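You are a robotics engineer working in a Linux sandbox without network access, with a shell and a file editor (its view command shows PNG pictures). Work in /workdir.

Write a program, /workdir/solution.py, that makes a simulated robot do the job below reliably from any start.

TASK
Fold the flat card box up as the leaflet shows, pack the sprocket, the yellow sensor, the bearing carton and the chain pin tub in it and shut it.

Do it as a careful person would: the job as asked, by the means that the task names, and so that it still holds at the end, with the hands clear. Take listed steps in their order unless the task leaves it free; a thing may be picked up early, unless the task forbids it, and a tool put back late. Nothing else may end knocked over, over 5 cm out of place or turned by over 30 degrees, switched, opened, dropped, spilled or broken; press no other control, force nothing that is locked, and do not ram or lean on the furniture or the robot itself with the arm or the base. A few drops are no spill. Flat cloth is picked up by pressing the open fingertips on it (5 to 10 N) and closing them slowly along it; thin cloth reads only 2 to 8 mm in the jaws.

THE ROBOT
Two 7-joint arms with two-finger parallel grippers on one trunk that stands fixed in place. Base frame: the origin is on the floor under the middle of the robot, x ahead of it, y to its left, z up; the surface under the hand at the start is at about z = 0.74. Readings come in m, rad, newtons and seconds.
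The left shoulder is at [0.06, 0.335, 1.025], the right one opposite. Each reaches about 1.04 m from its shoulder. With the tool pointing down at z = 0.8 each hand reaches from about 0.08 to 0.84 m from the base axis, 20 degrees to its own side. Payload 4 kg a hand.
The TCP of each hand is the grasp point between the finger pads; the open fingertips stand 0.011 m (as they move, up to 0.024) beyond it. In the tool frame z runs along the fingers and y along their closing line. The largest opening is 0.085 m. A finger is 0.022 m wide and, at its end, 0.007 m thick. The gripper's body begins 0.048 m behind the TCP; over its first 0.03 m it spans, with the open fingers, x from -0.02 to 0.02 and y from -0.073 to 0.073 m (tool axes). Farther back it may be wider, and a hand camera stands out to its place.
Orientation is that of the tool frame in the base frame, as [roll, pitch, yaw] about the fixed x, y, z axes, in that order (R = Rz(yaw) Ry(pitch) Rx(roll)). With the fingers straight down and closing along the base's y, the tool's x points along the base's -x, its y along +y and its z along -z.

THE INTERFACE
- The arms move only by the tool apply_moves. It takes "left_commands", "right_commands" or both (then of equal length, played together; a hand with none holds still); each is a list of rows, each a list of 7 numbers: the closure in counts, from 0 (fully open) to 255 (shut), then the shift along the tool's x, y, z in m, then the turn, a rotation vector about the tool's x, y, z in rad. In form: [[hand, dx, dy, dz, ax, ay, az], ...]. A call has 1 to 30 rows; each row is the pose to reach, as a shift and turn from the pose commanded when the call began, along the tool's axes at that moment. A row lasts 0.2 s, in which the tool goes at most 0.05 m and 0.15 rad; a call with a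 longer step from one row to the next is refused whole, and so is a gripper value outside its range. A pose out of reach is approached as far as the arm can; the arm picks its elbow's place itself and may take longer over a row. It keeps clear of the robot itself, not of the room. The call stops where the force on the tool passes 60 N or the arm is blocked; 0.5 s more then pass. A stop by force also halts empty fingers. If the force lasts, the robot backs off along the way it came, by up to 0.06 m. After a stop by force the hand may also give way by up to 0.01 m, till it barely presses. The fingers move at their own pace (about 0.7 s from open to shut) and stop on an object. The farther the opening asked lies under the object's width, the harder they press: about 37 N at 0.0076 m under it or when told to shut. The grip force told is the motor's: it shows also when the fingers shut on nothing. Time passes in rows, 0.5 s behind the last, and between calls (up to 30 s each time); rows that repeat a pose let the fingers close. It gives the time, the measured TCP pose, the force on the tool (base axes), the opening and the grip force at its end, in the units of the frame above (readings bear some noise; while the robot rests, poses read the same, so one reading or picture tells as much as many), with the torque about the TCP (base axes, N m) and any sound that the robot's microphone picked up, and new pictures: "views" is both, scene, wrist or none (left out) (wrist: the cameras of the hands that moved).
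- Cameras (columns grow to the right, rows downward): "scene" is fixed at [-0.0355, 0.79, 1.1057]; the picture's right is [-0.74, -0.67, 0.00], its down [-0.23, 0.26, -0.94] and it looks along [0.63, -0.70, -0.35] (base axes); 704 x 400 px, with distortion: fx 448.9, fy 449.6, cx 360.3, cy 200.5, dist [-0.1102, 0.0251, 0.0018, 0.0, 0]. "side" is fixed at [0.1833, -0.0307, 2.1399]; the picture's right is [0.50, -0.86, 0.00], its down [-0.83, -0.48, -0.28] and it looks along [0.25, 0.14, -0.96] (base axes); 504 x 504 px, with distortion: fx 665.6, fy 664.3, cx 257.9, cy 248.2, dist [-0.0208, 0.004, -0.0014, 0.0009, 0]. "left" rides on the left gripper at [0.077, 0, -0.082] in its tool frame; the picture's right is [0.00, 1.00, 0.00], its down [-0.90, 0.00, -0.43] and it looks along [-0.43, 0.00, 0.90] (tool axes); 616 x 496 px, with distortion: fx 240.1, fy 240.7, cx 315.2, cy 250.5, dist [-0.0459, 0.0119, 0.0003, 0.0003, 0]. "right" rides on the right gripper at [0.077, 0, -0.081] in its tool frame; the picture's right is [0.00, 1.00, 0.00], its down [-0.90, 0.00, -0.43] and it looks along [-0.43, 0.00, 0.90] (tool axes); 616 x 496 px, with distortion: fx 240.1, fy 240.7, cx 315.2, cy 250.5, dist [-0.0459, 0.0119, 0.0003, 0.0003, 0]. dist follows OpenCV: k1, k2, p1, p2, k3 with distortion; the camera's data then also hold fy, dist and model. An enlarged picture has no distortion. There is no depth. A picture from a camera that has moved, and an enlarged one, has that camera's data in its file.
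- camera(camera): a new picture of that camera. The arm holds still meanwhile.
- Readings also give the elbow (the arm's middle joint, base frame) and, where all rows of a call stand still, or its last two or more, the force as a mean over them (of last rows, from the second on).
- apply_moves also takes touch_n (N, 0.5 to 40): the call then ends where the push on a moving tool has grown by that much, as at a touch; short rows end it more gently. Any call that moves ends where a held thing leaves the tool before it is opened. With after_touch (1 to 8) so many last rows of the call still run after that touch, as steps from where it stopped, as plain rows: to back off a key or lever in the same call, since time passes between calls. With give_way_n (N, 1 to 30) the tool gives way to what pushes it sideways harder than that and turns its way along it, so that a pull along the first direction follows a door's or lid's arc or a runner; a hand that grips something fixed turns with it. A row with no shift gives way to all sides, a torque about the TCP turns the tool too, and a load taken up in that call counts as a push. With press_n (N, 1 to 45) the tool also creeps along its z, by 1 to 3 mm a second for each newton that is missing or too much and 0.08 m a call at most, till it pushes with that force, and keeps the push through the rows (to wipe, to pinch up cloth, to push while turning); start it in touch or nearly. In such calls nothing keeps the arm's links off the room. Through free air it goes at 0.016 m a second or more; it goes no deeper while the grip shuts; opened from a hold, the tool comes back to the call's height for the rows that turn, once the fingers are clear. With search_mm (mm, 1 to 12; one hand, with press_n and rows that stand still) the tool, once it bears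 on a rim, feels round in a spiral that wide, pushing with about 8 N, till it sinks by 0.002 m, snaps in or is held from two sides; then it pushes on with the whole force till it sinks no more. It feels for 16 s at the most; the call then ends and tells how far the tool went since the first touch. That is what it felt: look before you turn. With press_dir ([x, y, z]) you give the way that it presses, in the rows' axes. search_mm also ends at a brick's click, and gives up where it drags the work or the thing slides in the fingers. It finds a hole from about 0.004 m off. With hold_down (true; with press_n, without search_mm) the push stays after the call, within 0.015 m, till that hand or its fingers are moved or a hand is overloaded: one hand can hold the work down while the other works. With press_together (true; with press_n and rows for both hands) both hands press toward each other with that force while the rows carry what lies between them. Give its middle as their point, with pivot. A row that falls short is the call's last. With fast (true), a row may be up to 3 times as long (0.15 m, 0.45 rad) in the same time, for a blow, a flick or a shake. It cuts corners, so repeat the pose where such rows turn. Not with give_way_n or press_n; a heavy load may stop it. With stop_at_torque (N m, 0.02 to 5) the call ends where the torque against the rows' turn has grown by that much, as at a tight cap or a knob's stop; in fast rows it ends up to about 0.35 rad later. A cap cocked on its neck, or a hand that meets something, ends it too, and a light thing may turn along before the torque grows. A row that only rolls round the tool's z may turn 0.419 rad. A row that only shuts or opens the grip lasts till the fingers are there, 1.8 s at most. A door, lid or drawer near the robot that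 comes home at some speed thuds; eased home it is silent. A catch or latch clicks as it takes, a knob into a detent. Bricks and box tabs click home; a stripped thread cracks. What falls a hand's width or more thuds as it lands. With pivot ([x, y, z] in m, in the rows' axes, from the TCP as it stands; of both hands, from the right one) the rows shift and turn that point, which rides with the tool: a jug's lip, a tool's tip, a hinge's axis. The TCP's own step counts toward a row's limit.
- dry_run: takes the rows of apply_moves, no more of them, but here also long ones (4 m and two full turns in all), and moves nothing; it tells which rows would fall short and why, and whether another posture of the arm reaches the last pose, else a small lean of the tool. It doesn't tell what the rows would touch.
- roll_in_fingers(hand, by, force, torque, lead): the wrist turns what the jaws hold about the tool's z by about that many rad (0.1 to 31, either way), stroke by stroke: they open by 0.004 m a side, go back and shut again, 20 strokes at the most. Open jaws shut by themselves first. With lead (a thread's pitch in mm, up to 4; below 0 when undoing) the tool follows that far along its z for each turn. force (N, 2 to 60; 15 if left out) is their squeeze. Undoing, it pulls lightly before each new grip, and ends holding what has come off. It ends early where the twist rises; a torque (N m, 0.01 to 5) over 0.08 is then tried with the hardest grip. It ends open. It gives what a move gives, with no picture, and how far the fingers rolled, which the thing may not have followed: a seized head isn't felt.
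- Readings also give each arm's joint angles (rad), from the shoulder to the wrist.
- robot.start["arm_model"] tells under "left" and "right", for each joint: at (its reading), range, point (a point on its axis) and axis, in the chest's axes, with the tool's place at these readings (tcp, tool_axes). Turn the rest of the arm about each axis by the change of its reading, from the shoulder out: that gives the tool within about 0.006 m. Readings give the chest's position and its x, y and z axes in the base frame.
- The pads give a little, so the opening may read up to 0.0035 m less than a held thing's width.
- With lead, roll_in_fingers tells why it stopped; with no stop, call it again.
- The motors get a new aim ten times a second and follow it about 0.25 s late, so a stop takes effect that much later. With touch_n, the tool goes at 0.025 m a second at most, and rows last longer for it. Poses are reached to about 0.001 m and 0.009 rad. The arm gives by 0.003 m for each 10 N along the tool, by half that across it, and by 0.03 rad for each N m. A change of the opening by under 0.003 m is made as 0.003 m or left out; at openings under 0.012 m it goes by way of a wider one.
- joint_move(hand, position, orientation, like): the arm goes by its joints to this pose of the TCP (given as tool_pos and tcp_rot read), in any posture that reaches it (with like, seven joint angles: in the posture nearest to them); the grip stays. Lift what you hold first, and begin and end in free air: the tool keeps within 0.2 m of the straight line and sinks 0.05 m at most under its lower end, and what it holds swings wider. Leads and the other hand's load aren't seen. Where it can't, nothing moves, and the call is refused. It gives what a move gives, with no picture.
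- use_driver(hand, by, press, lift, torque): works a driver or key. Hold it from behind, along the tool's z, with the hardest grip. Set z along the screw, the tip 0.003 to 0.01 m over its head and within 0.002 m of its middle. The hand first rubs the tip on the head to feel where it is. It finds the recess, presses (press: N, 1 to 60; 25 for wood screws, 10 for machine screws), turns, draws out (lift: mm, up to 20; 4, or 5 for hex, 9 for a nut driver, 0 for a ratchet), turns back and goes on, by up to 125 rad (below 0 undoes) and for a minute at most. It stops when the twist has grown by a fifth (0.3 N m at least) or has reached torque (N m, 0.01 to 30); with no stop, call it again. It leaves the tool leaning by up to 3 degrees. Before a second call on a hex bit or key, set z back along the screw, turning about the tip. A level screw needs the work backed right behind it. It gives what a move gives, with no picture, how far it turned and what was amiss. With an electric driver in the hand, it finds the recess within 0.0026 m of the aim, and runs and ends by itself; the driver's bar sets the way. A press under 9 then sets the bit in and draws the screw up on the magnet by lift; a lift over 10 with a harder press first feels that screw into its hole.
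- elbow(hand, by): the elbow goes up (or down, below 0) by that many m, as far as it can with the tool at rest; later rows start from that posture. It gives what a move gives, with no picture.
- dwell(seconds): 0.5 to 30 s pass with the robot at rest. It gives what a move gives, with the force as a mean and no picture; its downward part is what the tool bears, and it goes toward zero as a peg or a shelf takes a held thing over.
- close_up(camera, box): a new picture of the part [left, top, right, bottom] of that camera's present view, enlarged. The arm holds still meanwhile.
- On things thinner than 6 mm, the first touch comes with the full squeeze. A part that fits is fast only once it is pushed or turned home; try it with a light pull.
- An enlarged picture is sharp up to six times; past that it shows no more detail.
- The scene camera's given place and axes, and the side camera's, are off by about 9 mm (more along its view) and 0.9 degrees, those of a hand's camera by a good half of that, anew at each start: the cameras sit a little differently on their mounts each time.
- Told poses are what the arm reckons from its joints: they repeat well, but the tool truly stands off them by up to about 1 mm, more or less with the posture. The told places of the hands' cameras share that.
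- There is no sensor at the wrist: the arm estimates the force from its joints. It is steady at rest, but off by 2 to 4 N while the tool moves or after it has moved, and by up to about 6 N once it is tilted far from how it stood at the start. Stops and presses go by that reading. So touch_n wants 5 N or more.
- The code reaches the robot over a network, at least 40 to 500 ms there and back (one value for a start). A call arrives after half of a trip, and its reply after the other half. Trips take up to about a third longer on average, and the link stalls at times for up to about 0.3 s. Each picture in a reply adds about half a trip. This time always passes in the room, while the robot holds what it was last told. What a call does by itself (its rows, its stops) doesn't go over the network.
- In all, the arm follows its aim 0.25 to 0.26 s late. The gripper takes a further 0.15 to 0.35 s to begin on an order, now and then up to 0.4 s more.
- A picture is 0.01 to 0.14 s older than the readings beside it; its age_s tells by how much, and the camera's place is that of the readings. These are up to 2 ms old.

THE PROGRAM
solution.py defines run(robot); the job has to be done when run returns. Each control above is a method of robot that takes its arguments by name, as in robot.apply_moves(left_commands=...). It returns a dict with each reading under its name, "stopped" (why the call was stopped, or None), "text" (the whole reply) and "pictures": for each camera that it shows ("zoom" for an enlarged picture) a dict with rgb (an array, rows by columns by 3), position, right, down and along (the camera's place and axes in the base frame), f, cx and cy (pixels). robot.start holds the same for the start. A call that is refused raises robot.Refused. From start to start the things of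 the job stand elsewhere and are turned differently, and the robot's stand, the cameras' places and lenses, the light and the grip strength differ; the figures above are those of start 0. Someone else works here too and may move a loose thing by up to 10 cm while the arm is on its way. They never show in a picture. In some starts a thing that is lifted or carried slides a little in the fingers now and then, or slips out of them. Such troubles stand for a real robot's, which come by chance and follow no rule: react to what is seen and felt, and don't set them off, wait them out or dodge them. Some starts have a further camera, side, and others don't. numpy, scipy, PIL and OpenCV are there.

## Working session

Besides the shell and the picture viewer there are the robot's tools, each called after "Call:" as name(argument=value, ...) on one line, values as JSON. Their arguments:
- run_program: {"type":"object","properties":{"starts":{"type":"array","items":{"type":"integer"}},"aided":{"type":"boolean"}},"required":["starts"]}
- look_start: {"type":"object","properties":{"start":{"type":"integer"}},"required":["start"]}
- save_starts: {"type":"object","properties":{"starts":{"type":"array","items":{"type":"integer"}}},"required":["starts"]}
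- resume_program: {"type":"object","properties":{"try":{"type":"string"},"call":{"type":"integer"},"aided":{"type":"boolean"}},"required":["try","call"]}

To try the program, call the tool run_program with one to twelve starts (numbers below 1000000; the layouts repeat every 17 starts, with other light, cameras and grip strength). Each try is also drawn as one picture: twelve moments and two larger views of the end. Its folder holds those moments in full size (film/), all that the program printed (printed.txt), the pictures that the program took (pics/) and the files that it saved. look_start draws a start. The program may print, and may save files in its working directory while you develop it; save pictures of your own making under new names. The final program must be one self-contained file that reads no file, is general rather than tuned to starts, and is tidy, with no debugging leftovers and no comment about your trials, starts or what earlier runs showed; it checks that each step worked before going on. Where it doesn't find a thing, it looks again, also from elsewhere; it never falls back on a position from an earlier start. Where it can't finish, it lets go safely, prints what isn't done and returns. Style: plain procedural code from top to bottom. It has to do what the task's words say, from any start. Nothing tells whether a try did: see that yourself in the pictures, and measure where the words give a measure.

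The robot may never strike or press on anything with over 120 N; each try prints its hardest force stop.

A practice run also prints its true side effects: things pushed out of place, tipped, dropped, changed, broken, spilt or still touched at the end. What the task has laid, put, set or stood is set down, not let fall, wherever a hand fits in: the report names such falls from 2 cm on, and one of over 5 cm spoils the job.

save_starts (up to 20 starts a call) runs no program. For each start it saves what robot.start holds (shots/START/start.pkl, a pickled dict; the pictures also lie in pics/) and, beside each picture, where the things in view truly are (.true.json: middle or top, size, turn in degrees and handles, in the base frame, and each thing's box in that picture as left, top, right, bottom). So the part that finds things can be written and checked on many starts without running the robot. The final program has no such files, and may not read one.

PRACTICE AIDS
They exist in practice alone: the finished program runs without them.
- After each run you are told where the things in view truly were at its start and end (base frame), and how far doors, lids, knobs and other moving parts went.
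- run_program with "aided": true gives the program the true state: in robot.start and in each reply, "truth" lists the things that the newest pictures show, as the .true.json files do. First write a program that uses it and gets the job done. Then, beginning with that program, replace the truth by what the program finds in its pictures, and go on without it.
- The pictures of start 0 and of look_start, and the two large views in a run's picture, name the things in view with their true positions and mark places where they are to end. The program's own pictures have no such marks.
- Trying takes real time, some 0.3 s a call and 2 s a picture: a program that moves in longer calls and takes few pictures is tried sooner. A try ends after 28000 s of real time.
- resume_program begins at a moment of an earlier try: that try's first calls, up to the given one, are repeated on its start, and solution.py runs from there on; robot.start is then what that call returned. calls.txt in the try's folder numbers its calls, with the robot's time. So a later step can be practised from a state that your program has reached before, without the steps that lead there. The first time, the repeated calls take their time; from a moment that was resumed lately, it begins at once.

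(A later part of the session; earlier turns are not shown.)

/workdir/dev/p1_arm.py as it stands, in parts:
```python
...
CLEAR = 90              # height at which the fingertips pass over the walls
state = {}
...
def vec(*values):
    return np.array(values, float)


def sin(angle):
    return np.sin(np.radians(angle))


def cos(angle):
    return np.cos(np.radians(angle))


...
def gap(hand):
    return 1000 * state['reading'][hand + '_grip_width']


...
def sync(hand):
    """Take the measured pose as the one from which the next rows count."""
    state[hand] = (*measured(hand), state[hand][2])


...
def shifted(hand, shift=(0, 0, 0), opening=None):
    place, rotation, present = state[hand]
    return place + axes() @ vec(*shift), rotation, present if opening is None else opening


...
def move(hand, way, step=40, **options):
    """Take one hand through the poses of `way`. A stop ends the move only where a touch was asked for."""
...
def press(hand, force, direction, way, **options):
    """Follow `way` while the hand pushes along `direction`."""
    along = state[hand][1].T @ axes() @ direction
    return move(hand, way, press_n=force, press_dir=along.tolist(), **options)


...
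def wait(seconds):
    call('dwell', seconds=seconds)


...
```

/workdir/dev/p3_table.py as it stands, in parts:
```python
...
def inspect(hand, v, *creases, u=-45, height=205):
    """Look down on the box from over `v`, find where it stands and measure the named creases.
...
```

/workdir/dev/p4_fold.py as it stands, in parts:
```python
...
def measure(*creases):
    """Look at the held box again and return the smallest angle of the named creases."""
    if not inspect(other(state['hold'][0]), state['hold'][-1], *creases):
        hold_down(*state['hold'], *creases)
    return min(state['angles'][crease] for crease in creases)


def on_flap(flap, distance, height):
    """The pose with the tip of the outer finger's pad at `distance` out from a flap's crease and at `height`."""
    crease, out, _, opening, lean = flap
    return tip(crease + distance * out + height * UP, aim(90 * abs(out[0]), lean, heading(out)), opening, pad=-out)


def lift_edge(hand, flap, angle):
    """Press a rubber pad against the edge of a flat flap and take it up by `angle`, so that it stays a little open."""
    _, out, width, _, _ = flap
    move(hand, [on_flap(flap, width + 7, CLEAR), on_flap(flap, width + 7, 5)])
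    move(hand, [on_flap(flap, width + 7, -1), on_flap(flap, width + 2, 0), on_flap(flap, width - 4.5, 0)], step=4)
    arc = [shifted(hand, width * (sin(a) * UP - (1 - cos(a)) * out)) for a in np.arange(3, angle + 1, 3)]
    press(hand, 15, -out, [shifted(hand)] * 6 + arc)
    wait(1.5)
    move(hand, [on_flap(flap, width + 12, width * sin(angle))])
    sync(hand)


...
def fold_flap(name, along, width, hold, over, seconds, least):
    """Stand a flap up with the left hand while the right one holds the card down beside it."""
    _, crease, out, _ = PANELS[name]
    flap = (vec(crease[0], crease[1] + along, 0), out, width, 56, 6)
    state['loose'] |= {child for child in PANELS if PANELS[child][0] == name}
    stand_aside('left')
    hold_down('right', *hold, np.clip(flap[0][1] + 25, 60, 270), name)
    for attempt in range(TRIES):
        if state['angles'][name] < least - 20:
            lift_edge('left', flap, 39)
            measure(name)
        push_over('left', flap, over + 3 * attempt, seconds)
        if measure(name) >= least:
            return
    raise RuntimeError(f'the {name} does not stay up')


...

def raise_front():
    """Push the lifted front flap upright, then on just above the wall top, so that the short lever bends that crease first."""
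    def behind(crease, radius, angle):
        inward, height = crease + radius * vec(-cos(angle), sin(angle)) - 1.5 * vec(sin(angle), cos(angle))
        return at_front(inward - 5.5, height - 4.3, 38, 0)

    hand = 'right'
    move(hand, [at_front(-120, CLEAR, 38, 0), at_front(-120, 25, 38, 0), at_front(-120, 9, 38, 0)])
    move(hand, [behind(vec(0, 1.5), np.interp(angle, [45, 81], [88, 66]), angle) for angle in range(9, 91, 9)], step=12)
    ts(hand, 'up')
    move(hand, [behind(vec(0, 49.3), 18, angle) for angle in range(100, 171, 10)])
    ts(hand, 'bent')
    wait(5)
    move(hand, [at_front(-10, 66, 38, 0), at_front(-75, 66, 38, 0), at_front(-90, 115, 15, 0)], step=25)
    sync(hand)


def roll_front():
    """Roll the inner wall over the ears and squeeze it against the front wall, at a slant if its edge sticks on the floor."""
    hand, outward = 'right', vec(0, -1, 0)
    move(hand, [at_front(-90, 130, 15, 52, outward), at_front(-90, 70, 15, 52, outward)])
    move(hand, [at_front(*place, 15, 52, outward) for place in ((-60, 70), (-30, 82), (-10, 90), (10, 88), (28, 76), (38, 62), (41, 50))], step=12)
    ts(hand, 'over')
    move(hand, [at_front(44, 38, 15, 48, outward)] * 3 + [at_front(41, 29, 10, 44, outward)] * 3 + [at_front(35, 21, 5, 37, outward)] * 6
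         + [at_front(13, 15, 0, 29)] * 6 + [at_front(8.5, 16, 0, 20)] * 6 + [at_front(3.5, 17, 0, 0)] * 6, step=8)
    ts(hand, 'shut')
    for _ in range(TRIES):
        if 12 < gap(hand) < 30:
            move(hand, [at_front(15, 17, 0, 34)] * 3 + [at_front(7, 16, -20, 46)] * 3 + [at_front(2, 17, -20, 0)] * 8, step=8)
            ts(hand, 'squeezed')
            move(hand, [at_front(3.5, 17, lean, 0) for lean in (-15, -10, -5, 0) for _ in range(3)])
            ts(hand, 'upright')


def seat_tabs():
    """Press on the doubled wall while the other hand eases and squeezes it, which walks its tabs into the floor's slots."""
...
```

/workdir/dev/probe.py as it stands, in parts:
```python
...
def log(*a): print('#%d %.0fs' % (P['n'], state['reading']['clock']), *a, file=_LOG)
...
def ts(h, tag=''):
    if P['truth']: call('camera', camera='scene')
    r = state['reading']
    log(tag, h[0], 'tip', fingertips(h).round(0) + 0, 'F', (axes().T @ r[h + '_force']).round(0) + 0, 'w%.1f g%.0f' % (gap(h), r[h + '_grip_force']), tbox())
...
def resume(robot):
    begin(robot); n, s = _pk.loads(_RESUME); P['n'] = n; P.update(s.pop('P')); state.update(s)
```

```bash
cd /workdir && ls runs | tail -25; ./lg 049_start3 'near back\|NBE\|NFE' 60; ./lg 049_start4 'NFE' 50
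```

```text
036_start22
036_start29
037_start22
037_start29
038_start29
039_start22
040_start22
041_start22
042_start22
043_start22
044_start22
045_start22
046_start22
047_start22
048_start22
049_start0
049_start1
049_start2
049_start3
049_start4
049_start6
050_start4
051_start3
052_start3
053_start3
== runs/049_start3
#91 188s held l tip [-32 11 26] F [-6 3 7] w57.1 g4 err[0 -1] y0.0 true: NS=145.2 NFE=-25.3 NBE=-25.3
#94 194s inspect l ok [488.7 133.7 -1 ] NS~85.0 err[-1 -1] y-0.0 true: NS=86.6 NFE=-11.3 NBE=-11.4
#102 209s inspect l ok [482.8 130.8 -1.6] FS~-0.0 err[-1 -1] y0.6 true:
#110 229s inspect l ok [483 132.4 -1.3] FS~21.2 err[-1 -1] y0.3 true: FS=20.5
#114 254s held l tip [34 11 30] F [1 2 7] w56.9 g3 err[0 0] y0.3 true: FS=139.0 FFE=-9.3 FBE=-9.3
#117 260s inspect l ok [483.6 133.7 -1.4] FS~82.0 err[-1 -2] y0.4 true: FS=82.8 FFE=-0.7 FBE=-0.7
#121 284s held l tip [32 11 28] F [1 1 9] w56.9 g3 err[-1 -1] y0.4 true: FS=142.1 FFE=-17.1 FBE=-17.0
#124 290s inspect l ok [483.5 134.4 -1.4] FS~84.3 err[0 -1] y0.4 true: FS=84.8 FFE=-5.4 FBE=-5.4
#132 305s inspect l ok [483.2 132.6 -1.4] err[0 -2] y0.4 true: WT=0.8
#142 334s inspect l ok [484.4 133.9 -1.5] NBE~91.0 FBE~103.2 err[0 -2] y0.5 true: NS=84.2 NBE=89.7 FBE=90.4
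#150 349s inspect r ok [482.8 129.9 -1.4] err[0 1] y0.4 true:
#160 378s inspect r ok [483.1 129.8 -1.3] NFE~108.0 FFE~95.0 err[1 1] y0.3 true: NFE=91.0 FFE=90.7
#168 394s inspect r ok [483.4 130.8 -1.4] err[1 0] y0.4 true:
#176 412s inspect r ok [484.4 131.7 -1.4] WT~17.4 err[1 0] y0.4 true: WT=2.8 IW=25.1
#180 421s pinch r tip [0 -146 28] F [1 -4 1] w2.9 g38 err[1 0] y0.4 true: WT=13.4 IW=77.1
#185 438s inspect r ok [485 131.7 -1.5] FW~43.4 err[0 0] y-0.5 true: FW=46.0 WT=4.3 IW=40.4
#188 445s over r tip [0 -76 43] F [0 0 5] w52.4 g0 err[1 0] y-0.5 true: FW=90.6 WT=14.7 IW=83.4
#191 453s shut r tip [0 -78 18] F [3 15 0] w40.8 g37 err[1 -3] y-0.5 true: FW=85.9 WT=1.2 IW=124.8 NS=87.1 NFE=89.1 FS=87.1 FFE=89.1
#194 461s rocked r tip [0 -81 16] F [3 13 -1] w38.9 g38 err[1 -3] y-0.5 true: FW=85.2 IW=130.3 NS=89.7 FS=89.7
#197 471s rocked r tip [0 -81 16] F [2 11 0] w38.9 g42 err[1 -4] y-0.5 true: NS=90.4 FS=90.4
#200 481s rocked r tip [0 -82 17] F [2 10 -1] w40.0 g42 err[1 -4] y-0.5 true: FW=84.5 WT=0.4 NS=91.8 FS=91.7
#204 487s inspect r ok [485.3 128.2 -1.8] FW~37.1 err[1 0] y-0.2 true: FW=50.0 WT=4.1 IW=78.1 NS=87.0 FS=85.1
#211 497s inspect r ok [484.3 130.1 -1.7] err[0 0] y-0.3 true:
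#214 504s over r tip [1 -80 51] F [-4 -7 17] w54.4 g6 err[0 0] y-0.3 true: FW=52.0 WT=8.4 IW=113.6 NS=89.7 NFE=98.5 FS=89.6 FFE=99.6
#215 510s STOP 23 (right hand): left; 
#217 513s shut r tip [1 -81 24] F [0 8 8] w32.9 g25 err[1 -1] y-0.3 true: FW=61.5 IW=112.6 NFE=87.9 FFE=87.9
#220 521s rocked r tip [1 -84 24] F [-2 3 11] w32.9 g24 err[1 -1] y-0.3 true: FW=57.7
#221 524s STOP 10 (right hand): left; 
#224 531s rocked r tip [1 -87 24] F [-2 1 13] w32.9 g24 err[1 -1] y-0.3 true: FW=55.0 IW=113.3 NFE=89.1 FFE=89.0
#225 533s STOP 4 (right hand): left; 
#228 543s rocked r tip [2 -89 24] F [-1 -2 12] w32.9 g24 err[2 -1] y-0.3 true: FW=52.3 NFE=101.3 FFE=101.4
#233 549s inspect r ok [485.3 128.7 -2.1] FW~46.5 err[1 0] y0.1 true: FW=45.2 WT=4.3 IW=78.1 NS=87.0 NFE=91.0 FS=85.2 FFE=90.7
#240 560s inspect r ok [485 129.5 -2 ] err[0 1] y0.0 true:
#243 567s over r tip [0 -80 51] F [-4 -6 15] w54.4 g6 err[0 1] y0.0 true: FW=50.5 WT=8.2 IW=114.2 NS=89.5 NFE=106.2 FS=89.3 FFE=107.1
#246 575s shut r tip [0 -84 21] F [1 6 5] w34.3 g22 err[1 1] y0.0 true: FW=57.7 IW=112.7 NFE=87.8 FS=90.0 FFE=90.6
#249 583s rocked r tip [1 -87 21] F [-2 1 6] w36.0 g21 err[1 0] y0.0 true: FW=53.2 IW=113.5 NS=90.2 NFE=91.8 FFE=91.9
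#250 588s STOP 16 (right hand): left; 
#253 594s rocked r tip [1 -88 20] F [0 -2 6] w36.4 g21 err[1 1] y0.0 true: FW=50.3 NFE=96.0 FFE=96.5
#254 597s STOP 9 (right hand): left; 
#257 606s rocked r tip [2 -89 20] F [-1 -1 6] w37.2 g20 err[1 1] y0.0 true: FW=49.1 IW=114.4 NS=89.1 NFE=103.2 FS=88.9 FFE=104.2
#262 613s inspect r ok [486.5 129.3 -2.2] FW~27.1 err[0 1] y0.2 true: FW=42.8 WT=4.2 IW=78.0 NS=87.0 NFE=91.1 FS=85.2 FFE=90.7
#269 623s inspect r ok [485.4 130.3 -2.1] err[1 0] y0.1 true:
#272 630s over r tip [0 -79 51] F [-4 -8 17] w53.6 g6 err[1 0] y0.1 true: WT=8.1 IW=116.1 NS=89.5 NFE=94.1 FS=89.2 FFE=95.1
#275 638s shut r tip [1 -86 19] F [0 5 4] w37.2 g19 err[1 0] y0.1 true: FW=53.3 IW=112.5 NFE=87.1 FS=87.9 FFE=101.5
#278 646s rocked r tip [1 -87 19] F [1 2 4] w37.6 g18 err[1 0] y0.1 true: FW=52.2 NS=88.6 NFE=92.4 FFE=98.6
#279 649s STOP 9 (right hand): left; 
#280 652s STOP 12 (right hand): left; 
#281 654s STOP 3 (right hand): left; 
#282 656s STOP 1 (right hand): left; 
#283 657s STOP 1 (right hand): left; 
#284 659s STOP 1 (right hand): left; 
#285 661s STOP 1 (right hand): left; 
#286 662s STOP 1 (right hand): left; 
#287 664s STOP 1 (right hand): left; 
#288 666s STOP 1 (right hand): left; 
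#289 668s STOP 1 (right hand): left; 
#290 669s STOP 1 (right hand): left; 
#291 671s STOP 1 (right hand): left; 
#294 676s rocked r tip [2 -88 18] F [1 1 3] w37.9 g17 err[2 0] y0.1 true: FW=50.3 IW=113.2 NS=87.7 NFE=97.0 FFE=95.6
#295 678s STOP 4 (right hand): left; 
Stopped, because the front wall does not lock. Not done: folding the box, packing the parts, shutting the box.
== runs/049_start4
#83 194s held l tip [-30 11 26] F [-2 1 10] w58.1 g3 err[1 -1] y0.0 true: NS=146.4 NFE=-27.9 NBE=-27.9
#86 199s inspect l ok [487.4 136.9 -2.1] NS~85.7 err[1 -1] y0.1 true: NS=87.3 NFE=-13.1 NBE=-13.1
#94 213s inspect l ok [482 134.2 -2.6] FS~-0.5 err[0 0] y0.6 true:
#102 232s inspect l ok [482.3 136.2 -2.4] FS~16.6 err[0 -1] y0.4 true: FS=18.8
#106 255s held l tip [33 10 29] F [4 2 9] w57.6 g2 err[0 0] y0.4 true: FS=139.3 FFE=-10.0 FBE=-10.0
#109 261s inspect l ok [482.3 136.9 -2.5] FS~81.5 err[0 -1] y0.5 true: FS=82.9 FFE=-0.8 FBE=-0.6
#113 285s held l tip [32 10 27] F [4 1 9] w57.6 g3 err[1 -1] y0.5 true: FS=143.0 FFE=-19.4 FBE=-19.4
#116 291s inspect l ok [482.7 137.2 -2.5] FS~84.7 err[0 0] y0.5 true: FS=85.3 FFE=-7.5 FBE=-7.5
#124 305s inspect l ok [482.5 135.4 -2.5] err[0 0] y0.5 true:
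#134 335s inspect l ok [483 136.4 -2.5] NBE~91.1 FBE~93.3 err[0 0] y0.5 true: WT=0.8 NS=84.8 NBE=89.3 FS=83.2 FBE=89.7
#142 349s inspect r ok [483.2 135 -2.4] err[0 0] y-0.6 true:
#152 379s inspect r ok [483.5 134.9 -2.3] NFE~89.1 FFE~100.0 err[-1 0] y-0.7 true: NFE=90.9 FFE=91.0
#160 393s inspect r ok [483.4 135.3 -2.3] err[0 0] y-0.7 true:
#168 410s inspect r ok [484.8 135.8 -2.4] WT~13.1 err[-1 -1] y-0.6 true: WT=17.0 IW=3.7
#172 417s pinch r tip [0 -142 27] F [2 -1 1] w2.9 g17 err[-1 -1] y-0.6 true: FW=4.3 WT=68.4 IW=16.8
#177 434s inspect r ok [484.9 136.5 -2.6] FW~47.6 err[0 -2] y-0.4 true: FW=47.1 WT=35.0 IW=5.9
#180 440s over r tip [1 -76 45] F [0 1 4] w52.8 g1 err[0 -2] y-0.4 true: FW=88.5 WT=75.5 IW=16.2 NS=86.4 NFE=95.1 FS=86.4 FFE=95.2
#181 444s STOP 11 (right hand): left; 
#183 448s shut r tip [1 -84 17] F [2 6 1] w20.9 g17 err[0 -2] y-0.4 true: WT=96.2 IW=62.9 NS=90.5 NFE=89.6 FS=90.5 FFE=89.6
#186 456s rocked r tip [1 -85 21] F [1 1 9] w19.1 g18 err[0 -2] y-0.4 true: WT=94.1 IW=66.0
#189 465s rocked r tip [1 -86 22] F [-1 -2 8] w18.5 g17 err[0 -2] y-0.4 true: WT=92.5 IW=68.1
#192 475s rocked r tip [1 -86 22] F [1 -1 8] w18.0 g15 err[0 -2] y-0.4 true: WT=87.7 IW=75.3 NS=89.0 FS=89.0
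#197 481s inspect r ok [485.4 136.7 -2.8] FW~48.3 err[0 -2] y-0.2 true: FW=51.8 WT=55.8 IW=43.3 NS=87.7 NFE=88.8 FS=85.7 FFE=88.6
#204 490s inspect r ok [485.1 137.3 -2.7] err[0 -2] y-0.3 true:
#207 496s over r tip [1 -80 51] F [-5 -8 16] w56.1 g6 err[0 -2] y-0.3 true: FW=56.3 WT=76.5 IW=41.3 NS=89.8 NFE=102.3 FS=89.6 FFE=103.7
#210 504s shut r tip [1 -81 26] F [1 8 10] w83.6 g6 err[0 -2] y-0.3 true: FW=73.1 WT=61.5 IW=55.5 NS=88.5 NFE=88.2 FS=92.1 FFE=108.2
#213 512s rocked r tip [1 -83 26] F [0 1 12] w85.6 g7 err[0 -2] y-0.3 true:
#216 521s rocked r tip [2 -84 26] F [0 0 13] w85.1 g8 err[0 -2] y-0.3 true: WT=63.3 IW=53.4 NFE=89.0
#217 528s STOP 28 (right hand): left; 
#220 532s rocked r tip [2 -77 36] F [-5 -2 38] w39.6 g22 err[1 -2] y-0.3 true: FW=87.1 WT=12.8 IW=105.6 NS=87.7 NFE=89.8
#221 536s says: right hand out of reach, approached as far as the arm can: row 1 (row 1: the arm can't take that pose from this posture; short by 0.0 m and 0.07 rad)
#223 539s STOP 3 (left hand): left; 
Stopped, because the right hand could not finish a move (out of reach). Not done: folding the box, packing the parts, shutting the box.
```

```bash
cd /workdir && python3 - <<'E'
import re
s=open('dev/p4_fold.py').read()
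s=s.replace('def lift_edge(hand, flap, angle):','def lift_edge(hand, flap, angle, force=15):').replace("press(hand, 15, -out, [shifted(hand)] * 6 + arc)\n","press(hand, force, -out, [shifted(hand)] * 6 + arc)\n    ts(hand, 'lifted')\n")
open('dev/p4_fold.py','w').write(s)
E
cat > dev/r1.py <<'E'
def run(robot):
    resume(robot)
    try:
        lift_edge('right', (vec(0, -91.5, 0), vec(0, -1, 0), 100, 42, 8), 39, 8)
        measure('front wall')
        raise_front()
        state['angles'].update({'wall top': 32, 'inner wall': 5}); measure('front wall')
        roll_front()
        if gap('right') < 14: seat_tabs()
        state['angles'].update({'wall top': 90, 'inner wall': 90})
        inspect('right', -90, 'front wall')
    except RuntimeError as e: log('FAILED', e)
E
./mk 049_start3 168
```

```text
ok
```

Call:
resume_program(try="049_start3", call=168, aided=true)

```text
start 3: the program ran to its end; ended at 480 s after 44 calls; force stops 0; side effects: none; picture: runs/054_start3/film.png
truly, at the start (base frame, m): flat card box middle [0.399, 0.15, 0.741], turned -23.0 degrees; sprocket middle [0.647, -0.079, 0.752], turned 9.0 degrees; flat card box inside top [0.399, 0.151, 0.743], turned -23.0 degrees; yellow sensor middle [0.311, -0.225, 0.75], turned 96.0 degrees; bearing carton middle [0.417, -0.088, 0.75], turned 38.0 degrees; chain pin tub middle [0.419, -0.177, 0.753], turned 0.0 degrees; flat card box right back ear middle [0.55, 0.211, 0.741], turned to 0.0 degrees (shut 90.0, open 0.0); flat card box back wall middle [0.444, 0.256, 0.741], turned to -0.0 degrees (shut 90.0, open 0.0); flat card box right side middle [0.505, 0.105, 0.741], turned to 0.0 degrees (shut 90.0, open 0.0); flat card box right lid wing middle [0.586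, 0.32, 0.741], turned to 0.0 degrees (shut 90.0, open 0.0); flat card box lid middle [0.487, 0.358, 0.741], turned to 0.0 degrees (shut 90.0, open 0.0); leaflet middle [0.768, 0.195, 0.873], turned -97.0 degrees; flat card box left back ear middle [0.337, 0.301, 0.741], turned to 0.0 degrees (shut 90.0, open 0.0); flat card box right front ear middle [0.459, -0.003, 0.741], turned to -0.0 degrees (shut 90.0, open 0.0); flat card box left side middle [0.292, 0.195, 0.741], turned to 0.0 degrees (shut 90.0, open 0.0); flat card box front wall middle [0.353, 0.043, 0.741], turned to -0.0 degrees (shut 90.0, open 0.0)
truly, at the end (base frame, m): flat card box middle [0.49, 0.132, 0.741], turned -4.0 degrees; sprocket middle [0.646, -0.164, 0.752], turned 16.0 degrees; flat card box inside top [0.49, 0.134, 0.743], turned -4.0 degrees; yellow sensor middle [0.311, -0.225, 0.75], turned 96.0 degrees; bearing carton middle [0.521, -0.165, 0.75], turned 67.0 degrees; chain pin tub middle [0.419, -0.177, 0.753], turned 0.0 degrees; flat card box inner wall middle [0.482, 0.012, 0.787], turned to 1.5 degrees (shut 90.0, open 0.0); flat card box left front ear middle [0.412, 0.05, 0.774], turned to 91.2 degrees (shut 90.0, open 0.0); flat card box wall top middle [0.481, -0.002, 0.764], turned to 95.4 degrees (shut 90.0, open 0.0); flat card box front wall middle [0.482, 0.018, 0.751], turned to 23.4 degrees (shut 90.0, open 0.0); flat card box right front ear middle [0.552, 0.04, 0.771], turned to 90.8 degrees (shut 90.0, open 0.0); flat card box left side middle [0.391, 0.139, 0.764], turned to 70.1 degrees (shut 90.0, open 0.0); flat card box right side middle [0.587, 0.125, 0.765], turned to 77.5 degrees (shut 90.0, open 0.0); flat card box left back ear middle [0.422,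 0.225, 0.773], turned to 89.5 degrees (shut 90.0, open 0.0); flat card box left lid wing middle [0.4, 0.368, 0.742], turned to 0.2 degrees (shut 90.0, open 0.0); flat card box lid flap middle [0.513, 0.463, 0.742], turned to 0.0 degrees (shut 90.0, open 0.0)
truly, parts that move: flat card box right back ear turns from 90 (shut) to 0 (open) degrees: 0 at the start, -17 to 157.8 on the way, 90.2 at the end; flat card box back wall turns from 90 (shut) to 0 (open) degrees: -0 at the start, -0.7 to 0.5 on the way, 0 at the end; flat card box right side turns from 90 (shut) to 0 (open) degrees: 0 at the start, 0 to 142.1 on the way, 77.5 at the end; flat card box right lid wing turns from 90 (shut) to 0 (open) degrees: 0 at the start, 0 to 0.2 on the way, 0.2 at the end; flat card box lid turns from 90 (shut) to 0 (open) degrees: 0 at the start, -0.4 to 0.6 on the way, -0.4 at the end; flat card box left back ear turns from 90 (shut) to 0 (open) degrees: 0 at the start, -25.3 to 156.8 on the way, 89.5 at the end; flat card box right front ear turns from 90 (shut) to 0 (open) degrees: -0 at the start, -17.1 to 158.6 on the way, 90.8 at the end; flat card box left side turns from 90 (shut) to 0 (open) degrees: 0 at the start, 0 to 145.2 on the way, 70.1 at the end
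```

```bash
cd /workdir && ./lg
```

```text
== runs/054_start3
#172 403s lifted r tip [1 -146 65] F [-2 -3 0] w42.8 g3 err[1 0] y-0.6 true: FW=28.1 WT=12.1 IW=10.9 NS=84.4 NFE=91.0 NBE=89.6 FS=84.9 FFE=90.7 FBE=90.3
#177 410s inspect r ok [483.8 130.3 -1.5] FW~8.2 err[0 1] y-0.5 true: FW=8.7 WT=-1.0 IW=-0.7
#180 418s up r tip [16 -100 64] F [0 -2 0] w0.0 g34 err[1 2] y0.5 true: FW=41.4 WT=81.5 IW=10.9
#182 421s bent r tip [16 -80 53] F [0 -3 5] w0.0 g35 err[1 2] y0.5 true: FW=53.9 WT=100.4 NS=87.0 NFE=96.6 FS=87.2 FFE=95.9
#186 431s inspect r ok [485.3 131.8 -1.2] FW~29.1 err[1 0] y0.2 true: FW=28.6 WT=58.6 IW=1.5 NFE=91.1 FS=85.2 FFE=90.7
#189 438s over r tip [15 -76 44] F [1 0 4] w52.4 g1 err[1 0] y0.2 true: FW=20.8 WT=125.6 IW=7.7 NS=87.7 NFE=97.4 FS=86.5 FFE=97.2
#192 446s shut r tip [15 -89 17] F [0 0 2] w0.0 g33 err[1 0] y0.2 true: FW=19.1 WT=156.5 IW=6.1 NS=80.4 NFE=125.8 FS=79.2 FFE=124.9
#205 467s seated l tip [-71 -87 20] F [-9 3 29] w0.0 g34 err[4 -2] y-1.8 true: FW=21.3 WT=157.9 NS=64.0 NFE=142.4 FS=78.3 FFE=127.3
#212 480s inspect r ok [489.5 131.7 -4 ] FW~18.3 err[0 0] y-0.0 true: FW=23.4 WT=95.4 IW=1.5 NS=70.1 NFE=91.2 FS=77.5 FFE=90.8
```

```bash
cd /workdir && python3 - <<'E'
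s=open('dev/p4_fold.py').read()
s=s.replace('def lift_edge(hand, flap, angle, force=15):','def lift_edge(hand, flap, angle):').replace("press(hand, force, -out, [shifted(hand)] * 6 + arc)\n    ts(hand, 'lifted')\n","press(hand, 15, -out, [shifted(hand)] * 6 + arc)\n")
a=s.index('def raise_front():'); b=s.index('def roll_front():')
s=s[:a]+'''def raise_front():
    """Take the long front flap up by its edge, lightly so that it doesn't buckle, and then bend the wall top over.

    The wall top has a crease on either side. A push just above the two has by far the longer lever on the lower one.
    """
    hand, flap = 'right', (vec(0, -91.5, 0), vec(0, -1, 0), 100, 60, 8)
    move(hand, [on_flap(flap, 107, CLEAR), on_flap(flap, 107, 5)])
    move(hand, [on_flap(flap, 107, -1), on_flap(flap, 102, 0), on_flap(flap, 93.5, 0)], step=4)
    ts(hand, 'push')
    radii = {angle: np.interp(angle, [25, 45, 60, 90], [93.5, 96, 94, 85]) for angle in range(3, 91, 3)}
    way = [on_flap(flap, radius * cos(angle), radius * sin(angle)) for angle, radius in radii.items()]
    for k in range(0, 30, 5):
        move(hand, way[k:k + 5]); ts(hand, 'arc')
    move(hand, [on_flap(flap, 5, 85), on_flap(flap, 5, 65)], step=8)
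    ts(hand, 'down')
    for place in ((-6, 65), (-12, 63), (-17, 58)):
        move(hand, [on_flap(flap, *place)], step=3); ts(hand, 'bend')
    wait(5)
    move(hand, [on_flap(flap, 0, 66), on_flap(flap, 10, 115), on_flap(flap, 60, 115)], step=15)
    sync(hand)


'''+s[b:]
open('dev/p4_fold.py','w').write(s)
E
cat > dev/r1.py <<'E'
def run(robot):
    resume(robot)
    try:
        raise_front()
        state['angles'].update({'wall top': 32, 'inner wall': 5}); measure('front wall')
        roll_front()
        if 6 < gap('right') < 14: seat_tabs()
        state['angles'].update({'wall top': 90, 'inner wall': 90})
        inspect('right', -90, 'front wall')
    except RuntimeError as e: log('FAILED', e)
E
./mk 049_start3 168
```

```text
ok
```

Call:
resume_program(try="049_start3", call=168, aided=true)

```text
start 3: the program ran to its end; ended at 449 s after 36 calls; force stops 0; side effects: spares box is still touched; picture: runs/055_start3/film.png
truly, at the start (base frame, m): flat card box middle [0.399, 0.15, 0.741], turned -23.0 degrees; sprocket middle [0.647, -0.079, 0.752], turned 9.0 degrees; flat card box inside top [0.399, 0.151, 0.743], turned -23.0 degrees; yellow sensor middle [0.311, -0.225, 0.75], turned 96.0 degrees; bearing carton middle [0.417, -0.088, 0.75], turned 38.0 degrees; chain pin tub middle [0.419, -0.177, 0.753], turned 0.0 degrees; flat card box right back ear middle [0.55, 0.211, 0.741], turned to 0.0 degrees (shut 90.0, open 0.0); flat card box back wall middle [0.444, 0.256, 0.741], turned to -0.0 degrees (shut 90.0, open 0.0); flat card box right side middle [0.505, 0.105, 0.741], turned to 0.0 degrees (shut 90.0, open 0.0); flat card box right lid wing middle [0.586, 0.32, 0.741], turned to 0.0 degrees (shut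 90.0, open 0.0); flat card box lid middle [0.487, 0.358, 0.741], turned to 0.0 degrees (shut 90.0, open 0.0); leaflet middle [0.768, 0.195, 0.873], turned -97.0 degrees; flat card box left back ear middle [0.337, 0.301, 0.741], turned to 0.0 degrees (shut 90.0, open 0.0); flat card box right front ear middle [0.459, -0.003, 0.741], turned to -0.0 degrees (shut 90.0, open 0.0); flat card box left side middle [0.292, 0.195, 0.741], turned to 0.0 degrees (shut 90.0, open 0.0); flat card box front wall middle [0.353, 0.043, 0.741], turned to -0.0 degrees (shut 90.0, open 0.0)
truly, at the end (base frame, m): flat card box middle [0.485, 0.131, 0.741], turned -2.0 degrees; sprocket middle [0.646, -0.164, 0.752], turned 16.0 degrees; flat card box inside top [0.485, 0.132, 0.743], turned -2.0 degrees; yellow sensor middle [0.311, -0.225, 0.75], turned 96.0 degrees; bearing carton middle [0.521, -0.165, 0.75], turned 67.0 degrees; chain pin tub middle [0.419, -0.177, 0.753], turned 0.0 degrees; flat card box back wall middle [0.489, 0.247, 0.742], turned to 0.4 degrees (shut 90.0, open 0.0); flat card box left back ear middle [0.421, 0.221, 0.768], turned to 89.6 degrees (shut 90.0, open 0.0); flat card box right back ear middle [0.554, 0.217, 0.768], turned to 90.3 degrees (shut 90.0, open 0.0); flat card box left side middle [0.391, 0.134, 0.765], turned to 84.4 degrees (shut 90.0, open 0.0); flat card box right side middle [0.579, 0.128, 0.766], turned to 84.9 degrees (shut 90.0, open 0.0); flat card box left front ear middle [0.418, 0.045, 0.768], turned to 91.0 degrees (shut 90.0, open 0.0); flat card box right front ear middle [0.547, 0.041, 0.768], turned to 90.7 degrees (shut 90.0, open 0.0); flat card box lid middle [0.492, 0.357, 0.742], turned to -0.4 degrees (shut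 90.0, open 0.0); flat card box front wall middle [0.482, 0.015, 0.743], turned to 3.8 degrees (shut 90.0, open 0.0); flat card box left lid wing middle [0.386, 0.363, 0.742], turned to 0.2 degrees (shut 90.0, open 0.0)
truly, parts that move: flat card box right back ear turns from 90 (shut) to 0 (open) degrees: 0 at the start, 0 to 90.3 on the way, 90.3 at the end; flat card box back wall turns from 90 (shut) to 0 (open) degrees: -0 at the start, -0 to 0.4 on the way, 0.4 at the end; flat card box right side turns from 90 (shut) to 0 (open) degrees: 0 at the start, 0 to 84.9 on the way, 84.9 at the end; flat card box right lid wing turns from 90 (shut) to 0 (open) degrees: 0 at the start, 0 to 0 on the way, 0 at the end; flat card box lid turns from 90 (shut) to 0 (open) degrees: 0 at the start, -0.4 to 0 on the way, -0.4 at the end; flat card box left back ear turns from 90 (shut) to 0 (open) degrees: 0 at the start, 0 to 89.6 on the way, 89.6 at the end; flat card box right front ear turns from 90 (shut) to 0 (open) degrees: -0 at the start, -0 to 90.7 on the way, 90.7 at the end; flat card box left side turns from 90 (shut) to 0 (open) degrees: 0 at the start, 0 to 84.4 on the way, 84.4 at the end
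```

```bash
cd /workdir && ./lg
```

```text
== runs/055_start3
#171 399s push r tip [1 -161 4] F [1 -7 0] w61.2 g4 err[1 0] y-0.6 true: NS=84.4 NFE=91.0 NBE=89.6 FS=84.9 FFE=90.7 FBE=90.3
#173 401s arc r tip [1 -157 28] F [0 -6 -1] w61.2 g4 err[1 0] y-0.6 true: FW=7.8 WT=7.0 IW=6.4
#175 403s arc r tip [1 -147 51] F [1 -3 -1] w60.7 g3 err[1 0] y-0.6 true: FW=18.2 WT=11.2 IW=10.0
#177 406s arc r tip [-1 -130 72] F [1 1 0] w60.4 g0 err[1 0] y-0.6 true: FW=3.7 WT=-1.0 IW=-0.6
#179 408s arc r tip [0 -109 85] F [1 1 -2] w60.4 g0 err[1 0] y-0.6 true:
#181 410s arc r tip [-1 -85 90] F [-1 1 0] w60.4 g0 err[1 0] y-0.6 true:
#183 412s arc r tip [-1 -61 89] F [1 1 -1] w60.4 g0 err[1 0] y-0.6 true:
#185 414s down r tip [-1 -67 69] F [1 2 1] w60.4 g0 err[1 0] y-0.6 true:
#187 416s bend r tip [0 -56 69] F [0 2 -1] w60.4 g0 err[1 0] y-0.6 true:
#189 418s bend r tip [0 -49 67] F [0 2 0] w60.4 g0 err[1 0] y-0.6 true:
#191 420s bend r tip [-1 -45 62] F [2 1 -1] w60.4 g0 err[1 0] y-0.6 true:
#195 430s inspect r ok [484.1 130.4 -1.6] FW~3.6 err[1 1] y-0.4 true:
#198 437s over r tip [16 -75 44] F [1 1 -1] w52.4 g0 err[1 1] y-0.4 true:
#201 445s shut r tip [15 -87 18] F [-1 3 -1] w0.0 g31 err[1 1] y-0.4 true:
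#204 448s inspect r ok [484.6 130.3 -1.6] FW~4.5 err[0 1] y-0.4 true:
```

```bash
cd /workdir && python3 - <<'E'
s=open('dev/p4_fold.py').read()
s=s.replace('def lift_edge(hand, flap, angle):','def lift_edge(hand, flap, angle, force):').replace("press(hand, 15, -out, [shifted(hand)] * 6 + arc)\n","press(hand, force, -out, [shifted(hand)] * 6 + arc)\n    ts(hand, 'lifted')\n").replace("lift_edge('left', flap, 39)","lift_edge('left', flap, 39, 15)")
a=s.index('def raise_front():'); b=s.index('def roll_front():')
s=s[:a]+'''def raise_front(flap):
    """Carry the edge of the lifted front flap up on the pad, and then bend the wall top over.

    The wall top has a crease on either side. A push just above the two has by far the longer lever on the lower one.
    """
    hand, start = 'right', state['angles']['front wall']
    below = min(100 * sin(start), 15)
    way = [on_flap(flap, 100 * cos(angle) - 6, 2 + 100 * sin(angle) - below) for angle in np.linspace(start, 86, 25)]
    move(hand, [on_flap(flap, 112, CLEAR), on_flap(flap, 112, 15), on_flap(flap, 112, 2 + 100 * sin(start) - below)])
    for k in range(0, 25, 5):
        move(hand, way[k:k + 5], step=8); ts(hand, 'arc')
    move(hand, [on_flap(flap, 5, 85), on_flap(flap, 5, 65)], step=8)
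    ts(hand, 'down')
    for place in ((-6, 65), (-12, 63), (-17, 58)):
        move(hand, [on_flap(flap, *place)], step=3); ts(hand, 'bend')
    wait(5)
    move(hand, [on_flap(flap, 0, 66), on_flap(flap, 10, 115), on_flap(flap, 60, 115)], step=15)
    sync(hand)


'''+s[b:]
open('dev/p4_fold.py','w').write(s)
E
cat > dev/r1.py <<'E'
def run(robot):
    resume(robot)
    try:
        flap = (vec(0, -91.5, 0), vec(0, -1, 0), 100, 60, 8)
        lift_edge('right', flap, 39, 8)
        measure('front wall')
        raise_front(flap)
        state['angles'].update({'wall top': 32, 'inner wall': 5}); measure('front wall')
        roll_front()
        if 6 < gap('right') < 14: seat_tabs()
        state['angles'].update({'wall top': 90, 'inner wall': 90})
        inspect('right', -90, 'front wall')
    except RuntimeError as e: log('FAILED', e)
E
./mk 049_start3 168
```

```text
ok
```

Call:
resume_program(try="049_start3", call=168, aided=true)

```text
start 3: the program ran to its end; ended at 464 s after 41 calls; force stops 0; side effects: spares box is still touched; picture: runs/056_start3/film.png
truly, at the start (base frame, m): flat card box middle [0.399, 0.15, 0.741], turned -23.0 degrees; sprocket middle [0.647, -0.079, 0.752], turned 9.0 degrees; flat card box inside top [0.399, 0.151, 0.743], turned -23.0 degrees; yellow sensor middle [0.311, -0.225, 0.75], turned 96.0 degrees; bearing carton middle [0.417, -0.088, 0.75], turned 38.0 degrees; chain pin tub middle [0.419, -0.177, 0.753], turned 0.0 degrees; flat card box right back ear middle [0.55, 0.211, 0.741], turned to 0.0 degrees (shut 90.0, open 0.0); flat card box back wall middle [0.444, 0.256, 0.741], turned to -0.0 degrees (shut 90.0, open 0.0); flat card box right side middle [0.505, 0.105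, 0.741], turned to 0.0 degrees (shut 90.0, open 0.0); flat card box right lid wing middle [0.586, 0.32, 0.741], turned to 0.0 degrees (shut 90.0, open 0.0); flat card box lid middle [0.487, 0.358, 0.741], turned to 0.0 degrees (shut 90.0, open 0.0); leaflet middle [0.768, 0.195, 0.873], turned -97.0 degrees; flat card box left back ear middle [0.337, 0.301, 0.741], turned to 0.0 degrees (shut 90.0, open 0.0); flat card box right front ear middle [0.459, -0.003, 0.741], turned to -0.0 degrees (shut 90.0, open 0.0); flat card box left side middle [0.292, 0.195, 0.741], turned to 0.0 degrees (shut 90.0, open 0.0); flat card box front wall middle [0.353, 0.043, 0.741], turned to -0.0 degrees (shut 90.0, open 0.0)
truly, at the end (base frame, m): flat card box middle [0.485, 0.131, 0.741], turned -2.0 degrees; sprocket middle [0.646, -0.164, 0.752], turned 16.0 degrees; flat card box inside top [0.485, 0.132, 0.743], turned -2.0 degrees; yellow sensor middle [0.311, -0.225, 0.75], turned 96.0 degrees; bearing carton middle [0.521, -0.165, 0.75], turned 67.0 degrees; chain pin tub middle [0.419, -0.177, 0.753], turned 0.0 degrees; flat card box back wall middle [0.489, 0.246, 0.742], turned to 0.5 degrees (shut 90.0, open 0.0); flat card box left back ear middle [0.421, 0.221, 0.768], turned to 89.5 degrees (shut 90.0, open 0.0); flat card box right back ear middle [0.555, 0.217, 0.768], turned to 90.3 degrees (shut 90.0, open 0.0); flat card box left side middle [0.392, 0.133, 0.765], turned to 84.4 degrees (shut 90.0, open 0.0); flat card box right side middle [0.579, 0.128, 0.766], turned to 84.8 degrees (shut 90.0, open 0.0); flat card box left front ear middle [0.418, 0.045, 0.768], turned to 91.0 degrees (shut 90.0, open 0.0); flat card box right front ear middle [0.547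, 0.041, 0.768], turned to 90.6 degrees (shut 90.0, open 0.0); flat card box lid middle [0.492, 0.357, 0.742], turned to -0.5 degrees (shut 90.0, open 0.0); flat card box front wall middle [0.482, 0.015, 0.742], turned to 2.2 degrees (shut 90.0, open 0.0); flat card box left lid wing middle [0.387, 0.363, 0.742], turned to 0.2 degrees (shut 90.0, open 0.0)
truly, parts that move: flat card box right back ear turns from 90 (shut) to 0 (open) degrees: 0 at the start, 0 to 90.3 on the way, 90.3 at the end; flat card box back wall turns from 90 (shut) to 0 (open) degrees: -0 at the start, -0 to 0.5 on the way, 0.5 at the end; flat card box right side turns from 90 (shut) to 0 (open) degrees: 0 at the start, 0 to 84.9 on the way, 84.8 at the end; flat card box right lid wing turns from 90 (shut) to 0 (open) degrees: 0 at the start, 0 to 0 on the way, 0 at the end; flat card box lid turns from 90 (shut) to 0 (open) degrees: 0 at the start, -0.5 to 0 on the way, -0.5 at the end; flat card box left back ear turns from 90 (shut) to 0 (open) degrees: 0 at the start, 0 to 89.6 on the way, 89.5 at the end; flat card box right front ear turns from 90 (shut) to 0 (open) degrees: -0 at the start, -0 to 90.7 on the way, 90.6 at the end; flat card box left side turns from 90 (shut) to 0 (open) degrees: 0 at the start, 0 to 84.4 on the way, 84.4 at the end
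```

```bash
cd /workdir && ./lg
```

```text
== runs/056_start3
#172 404s lifted r tip [0 -129 67] F [-1 0 -1] w60.4 g0 err[1 0] y-0.6 true: FW=2.2 WT=-1.2 IW=-0.8 NS=84.4 NFE=91.0 NBE=89.6 FS=84.9 FFE=90.7 FBE=90.3
#177 411s inspect r ok [484 130.9 -1.5] FW~1.4 err[0 0] y-0.5 true:
#180 417s arc r tip [0 -152 31] F [1 1 -2] w60.4 g0 err[0 0] y-0.5 true:
#182 419s arc r tip [0 -139 60] F [-2 1 -1] w60.4 g0 err[0 0] y-0.5 true:
#184 422s arc r tip [0 -119 82] F [-2 -1 -1] w60.4 g0 err[1 0] y-0.5 true:
#186 424s arc r tip [0 -93 97] F [0 0 -1] w60.4 g0 err[1 0] y-0.5 true:
#188 426s arc r tip [0 -63 104] F [0 1 -1] w60.4 g0 err[1 0] y-0.5 true:
#190 428s down r tip [0 -67 70] F [0 2 0] w60.4 g0 err[1 0] y-0.5 true:
#192 430s bend r tip [0 -56 70] F [0 -1 -1] w60.4 g0 err[1 0] y-0.5 true:
#194 432s bend r tip [0 -50 68] F [0 -1 0] w60.4 g0 err[1 0] y-0.5 true:
#196 434s bend r tip [0 -45 64] F [2 1 -1] w60.4 g0 err[1 0] y-0.5 true:
#200 444s inspect r ok [484.5 130 -1.6] FW~1.2 err[1 1] y-0.4 true:
#203 451s over r tip [15 -75 43] F [2 2 1] w52.4 g0 err[1 1] y-0.4 true:
#206 459s shut r tip [15 -88 17] F [1 3 -1] w0.0 g31 err[1 1] y-0.4 true:
#209 464s inspect r ok [485 130.2 -1.7] FW~2.6 err[0 1] y-0.3 true:
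```

```bash
cd /workdir && cat > dev/r1.py <<'E'
def run(robot):
    resume(robot)
    try:
        hand, flap = 'right', (vec(0, -91.5, 0), vec(0, -1, 0), 100, 60, 8)
        move(hand, [on_flap(flap, 75, 130), on_flap(flap, 75, 35)])
        move(hand, [on_flap(flap, 40, 35), on_flap(flap, 20, 42), on_flap(flap, 2, 45)], step=8); ts(hand, 'up')
        move(hand, [on_flap(flap, 3, 57)], step=8); ts(hand, 'top')
        for place in ((-5, 57), (-10, 57), (-15, 56), (-20, 55), (-25, 54)):
            move(hand, [on_flap(flap, *place)], step=3); ts(hand, 'bend')
        wait(5)
        move(hand, [on_flap(flap, 0, 58), on_flap(flap, 10, 115), on_flap(flap, 60, 115)], step=15)
        sync(hand)
        state['angles'].update({'wall top': 32, 'inner wall': 5}); measure('front wall')
        roll_front()
        if 6 < gap('right') < 14: seat_tabs()
        state['angles'].update({'wall top': 90, 'inner wall': 90})
        inspect('right', -90, 'front wall')
    except RuntimeError as e: log('FAILED', e)
E
./mk 049_start3 185
```

```text
ok
```

Call:
resume_program(try="049_start3", call=185, aided=true)

```text
start 3: the program ran to its end; ended at 497 s after 34 calls; force stops 1, the hardest at 61 N; side effects: spares box is still touched; spares box front is still touched; spares box roll is still touched; spares box inner is still touched; picture: runs/057_start3/film.png
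truly, at the start (base frame, m): flat card box middle [0.399, 0.15, 0.741], turned -23.0 degrees; sprocket middle [0.647, -0.079, 0.752], turned 9.0 degrees; flat card box inside top [0.399, 0.151, 0.743], turned -23.0 degrees; yellow sensor middle [0.311, -0.225, 0.75], turned 96.0 degrees; bearing carton middle [0.417, -0.088, 0.75], turned 38.0 degrees; chain pin tub middle [0.419, -0.177, 0.753], turned 0.0 degrees; flat card box right back ear middle [0.55, 0.211, 0.741], turned to 0.0 degrees (shut 90.0, open 0.0); flat card box back wall middle [0.444, 0.256, 0.741], turned to -0.0 degrees (shut 90.0, open 0.0); flat card box right side middle [0.505, 0.105, 0.741], turned to 0.0 degrees (shut 90.0, open 0.0); flat card box right lid wing middle [0.586, 0.32, 0.741], turned to 0.0 degrees (shut 90.0, open 0.0); flat card box lid middle [0.487, 0.358, 0.741], turned to 0.0 degrees (shut 90.0, open 0.0); leaflet middle [0.768, 0.195, 0.873], turned -97.0 degrees; flat card box left back ear middle [0.337, 0.301, 0.741], turned to 0.0 degrees (shut 90.0, open 0.0); flat card box right front ear middle [0.459, -0.003, 0.741], turned to -0.0 degrees (shut 90.0, open 0.0); flat card box left side middle [0.292, 0.195, 0.741], turned to 0.0 degrees (shut 90.0, open 0.0); flat card box front wall middle [0.353, 0.043, 0.741], turned to -0.0 degrees (shut 90.0, open 0.0)
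truly, at the end (base frame, m): flat card box middle [0.487, 0.133, 0.763], turned -2.0 degrees; flat card box inside top [0.487, 0.135, 0.764], turned -2.0 degrees; yellow sensor middle [0.311, -0.225, 0.75], turned 96.0 degrees; bearing carton middle [0.521, -0.165, 0.75], turned 67.0 degrees; chain pin tub middle [0.419, -0.177, 0.753], turned 0.0 degrees; flat card box wall top middle [0.485, 0.043, 0.836], turned to -0.2 degrees (shut 90.0, open 0.0); flat card box inner wall middle [0.485, 0.045, 0.862], turned to 5.7 degrees (shut 90.0, open 0.0); flat card box front wall middle [0.485, 0.043, 0.808], turned to 75.9 degrees (shut 90.0, open 0.0); flat card box back wall middle [0.49, 0.246, 0.742], turned to 13.1 degrees (shut 90.0, open 0.0); flat card box right front ear middle [0.558, 0.053, 0.815], turned to 90.9 degrees (shut 90.0, open 0.0); flat card box left back ear middle [0.415, 0.228, 0.773], turned to 89.4 degrees (shut 90.0, open 0.0); flat card box right back ear middle [0.565, 0.224, 0.774], turned to 90.1 degrees (shut 90.0, open 0.0); flat card box left front ear middle [0.413, 0.057, 0.815], turned to 91.2 degrees (shut 90.0, open 0.0); flat card box left side middle [0.388, 0.141, 0.785], turned to 70.1 degrees (shut 90.0, open 0.0); flat card box right side middle [0.588, 0.135, 0.785], turned to 68.5 degrees (shut 90.0, open 0.0); flat card box lid middle [0.493, 0.356, 0.741], turned to 0.2 degrees (shut 90.0, open 0.0)
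truly, parts that move: flat card box right back ear turns from 90 (shut) to 0 (open) degrees: 0 at the start, 0 to 90.3 on the way, 90.1 at the end; flat card box back wall turns from 90 (shut) to 0 (open) degrees: -0 at the start, -0 to 13.1 on the way, 13.1 at the end; flat card box right side turns from 90 (shut) to 0 (open) degrees: 0 at the start, 0 to 84.9 on the way, 68.5 at the end; flat card box right lid wing turns from 90 (shut) to 0 (open) degrees: 0 at the start, 0 to 0 on the way, 0 at the end; flat card box lid turns from 90 (shut) to 0 (open) degrees: 0 at the start, -0.5 to 0.2 on the way, 0.2 at the end; flat card box left back ear turns from 90 (shut) to 0 (open) degrees: 0 at the start, 0 to 89.6 on the way, 89.4 at the end; flat card box right front ear turns from 90 (shut) to 0 (open) degrees: -0 at the start, -0 to 151.8 on the way, 90.9 at the end; flat card box left side turns from 90 (shut) to 0 (open) degrees: 0 at the start, 0 to 86.4 on the way, 70.1 at the end
```

```bash
cd /workdir && ./lg
```

```text
== runs/057_start3
#188 444s up r tip [0 -64 49] F [0 -2 -1] w60.4 g2 err[1 0] y-0.5 true: FW=87.7 WT=4.3 IW=40.2 NS=84.4 NFE=91.0 NBE=89.6 FS=84.9 FFE=90.7 FBE=90.3
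#190 446s top r tip [0 -65 60] F [-1 0 -1] w60.4 g0 err[1 0] y-0.5 true: FW=85.6
#192 447s bend r tip [0 -59 61] F [-2 -5 0] w60.7 g2 err[1 0] y-0.5 true: FW=90.8 WT=5.7 NFE=93.3 FFE=93.6
#194 449s bend r tip [0 -56 60] F [-1 -8 2] w61.2 g5 err[1 0] y-0.5 true: FW=92.3 WT=9.0 NFE=114.6 FS=84.1 FFE=117.9
#196 450s bend r tip [0 -51 60] F [1 -7 3] w60.7 g3 err[1 0] y-0.5 true: FW=97.7 NS=75.1 NFE=130.7 FS=77.7 FFE=139.4
#198 452s bend r tip [0 -46 60] F [0 -7 4] w61.2 g4 err[1 0] y-0.5 true: FW=102.1 NS=72.5 NFE=145.6 FS=73.4 FFE=149.7
#200 454s bend r tip [1 -41 60] F [-1 -6 3] w61.2 g4 err[1 0] y-0.5 true: FW=104.3 WT=11.3 IW=46.9 NS=70.2 NFE=149.6 FS=70.4 FFE=150.8
#204 464s inspect r ok [485.4 131.5 -1.5] FW~56.4 err[1 0] y-0.5 true: FW=61.5 WT=4.4 IW=40.5 NFE=91.1 FS=68.5 FFE=90.7
#207 471s over r tip [16 -69 54] F [-3 3 15] w54.4 g6 err[1 0] y-0.5 true: FW=93.5 WT=9.8 IW=67.3 NS=75.7 NFE=103.2 FS=75.1 FFE=105.1
#210 479s shut r tip [16 -77 47] F [-9 4 42] w29.5 g35 err[1 0] y-0.5 true: FW=91.3 WT=1.3 IW=104.6 NS=83.2 NFE=99.5 FS=83.9 FFE=101.4
#212 484s squeezed r tip [16 -89 28] F [-6 -2 16] w28.3 g32 err[1 0] y-0.5 true: WT=17.6 IW=30.8 NS=86.4 NFE=108.7 FS=84.8 FFE=102.4
#214 487s upright r tip [16 -85 30] F [-5 0 19] w26.8 g33 err[2 1] y0.5 true: FW=88.3 WT=5.7 IW=22.5 NFE=91.1 FFE=90.7
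#216 492s squeezed r tip [17 -84 27] F [-1 3 12] w3.6 g39 err[2 1] y0.5 true: FW=106.3 IW=1.9 NS=66.6 NFE=152.0 FS=66.5 FFE=151.5
#218 496s upright r tip [17 -91 28] F [0 -4 20] w3.2 g38 err[2 1] y0.5 true: FW=91.1 WT=-2.4 IW=6.9 NS=70.0 NFE=91.9 FS=68.5 FFE=91.8
#219 497s says: stops so far: 1, the hardest at 61 N stopped in row 2 (left hand): the force on the tool passed its limit at 61 N (the readings are from after the sto
#219 497s inspect RAISED the right hand could not finish a move (stopped in row 2 (left hand): the force on the tool passed its limit at 61 N (the readings are from after the stop); the commanded pose
#219 497s FAILED the right hand could not finish a move (stopped in row 2 (left hand): the force on the tool passed its limit at 61 N (the readings are from after the stop); the commanded pose is now 
```

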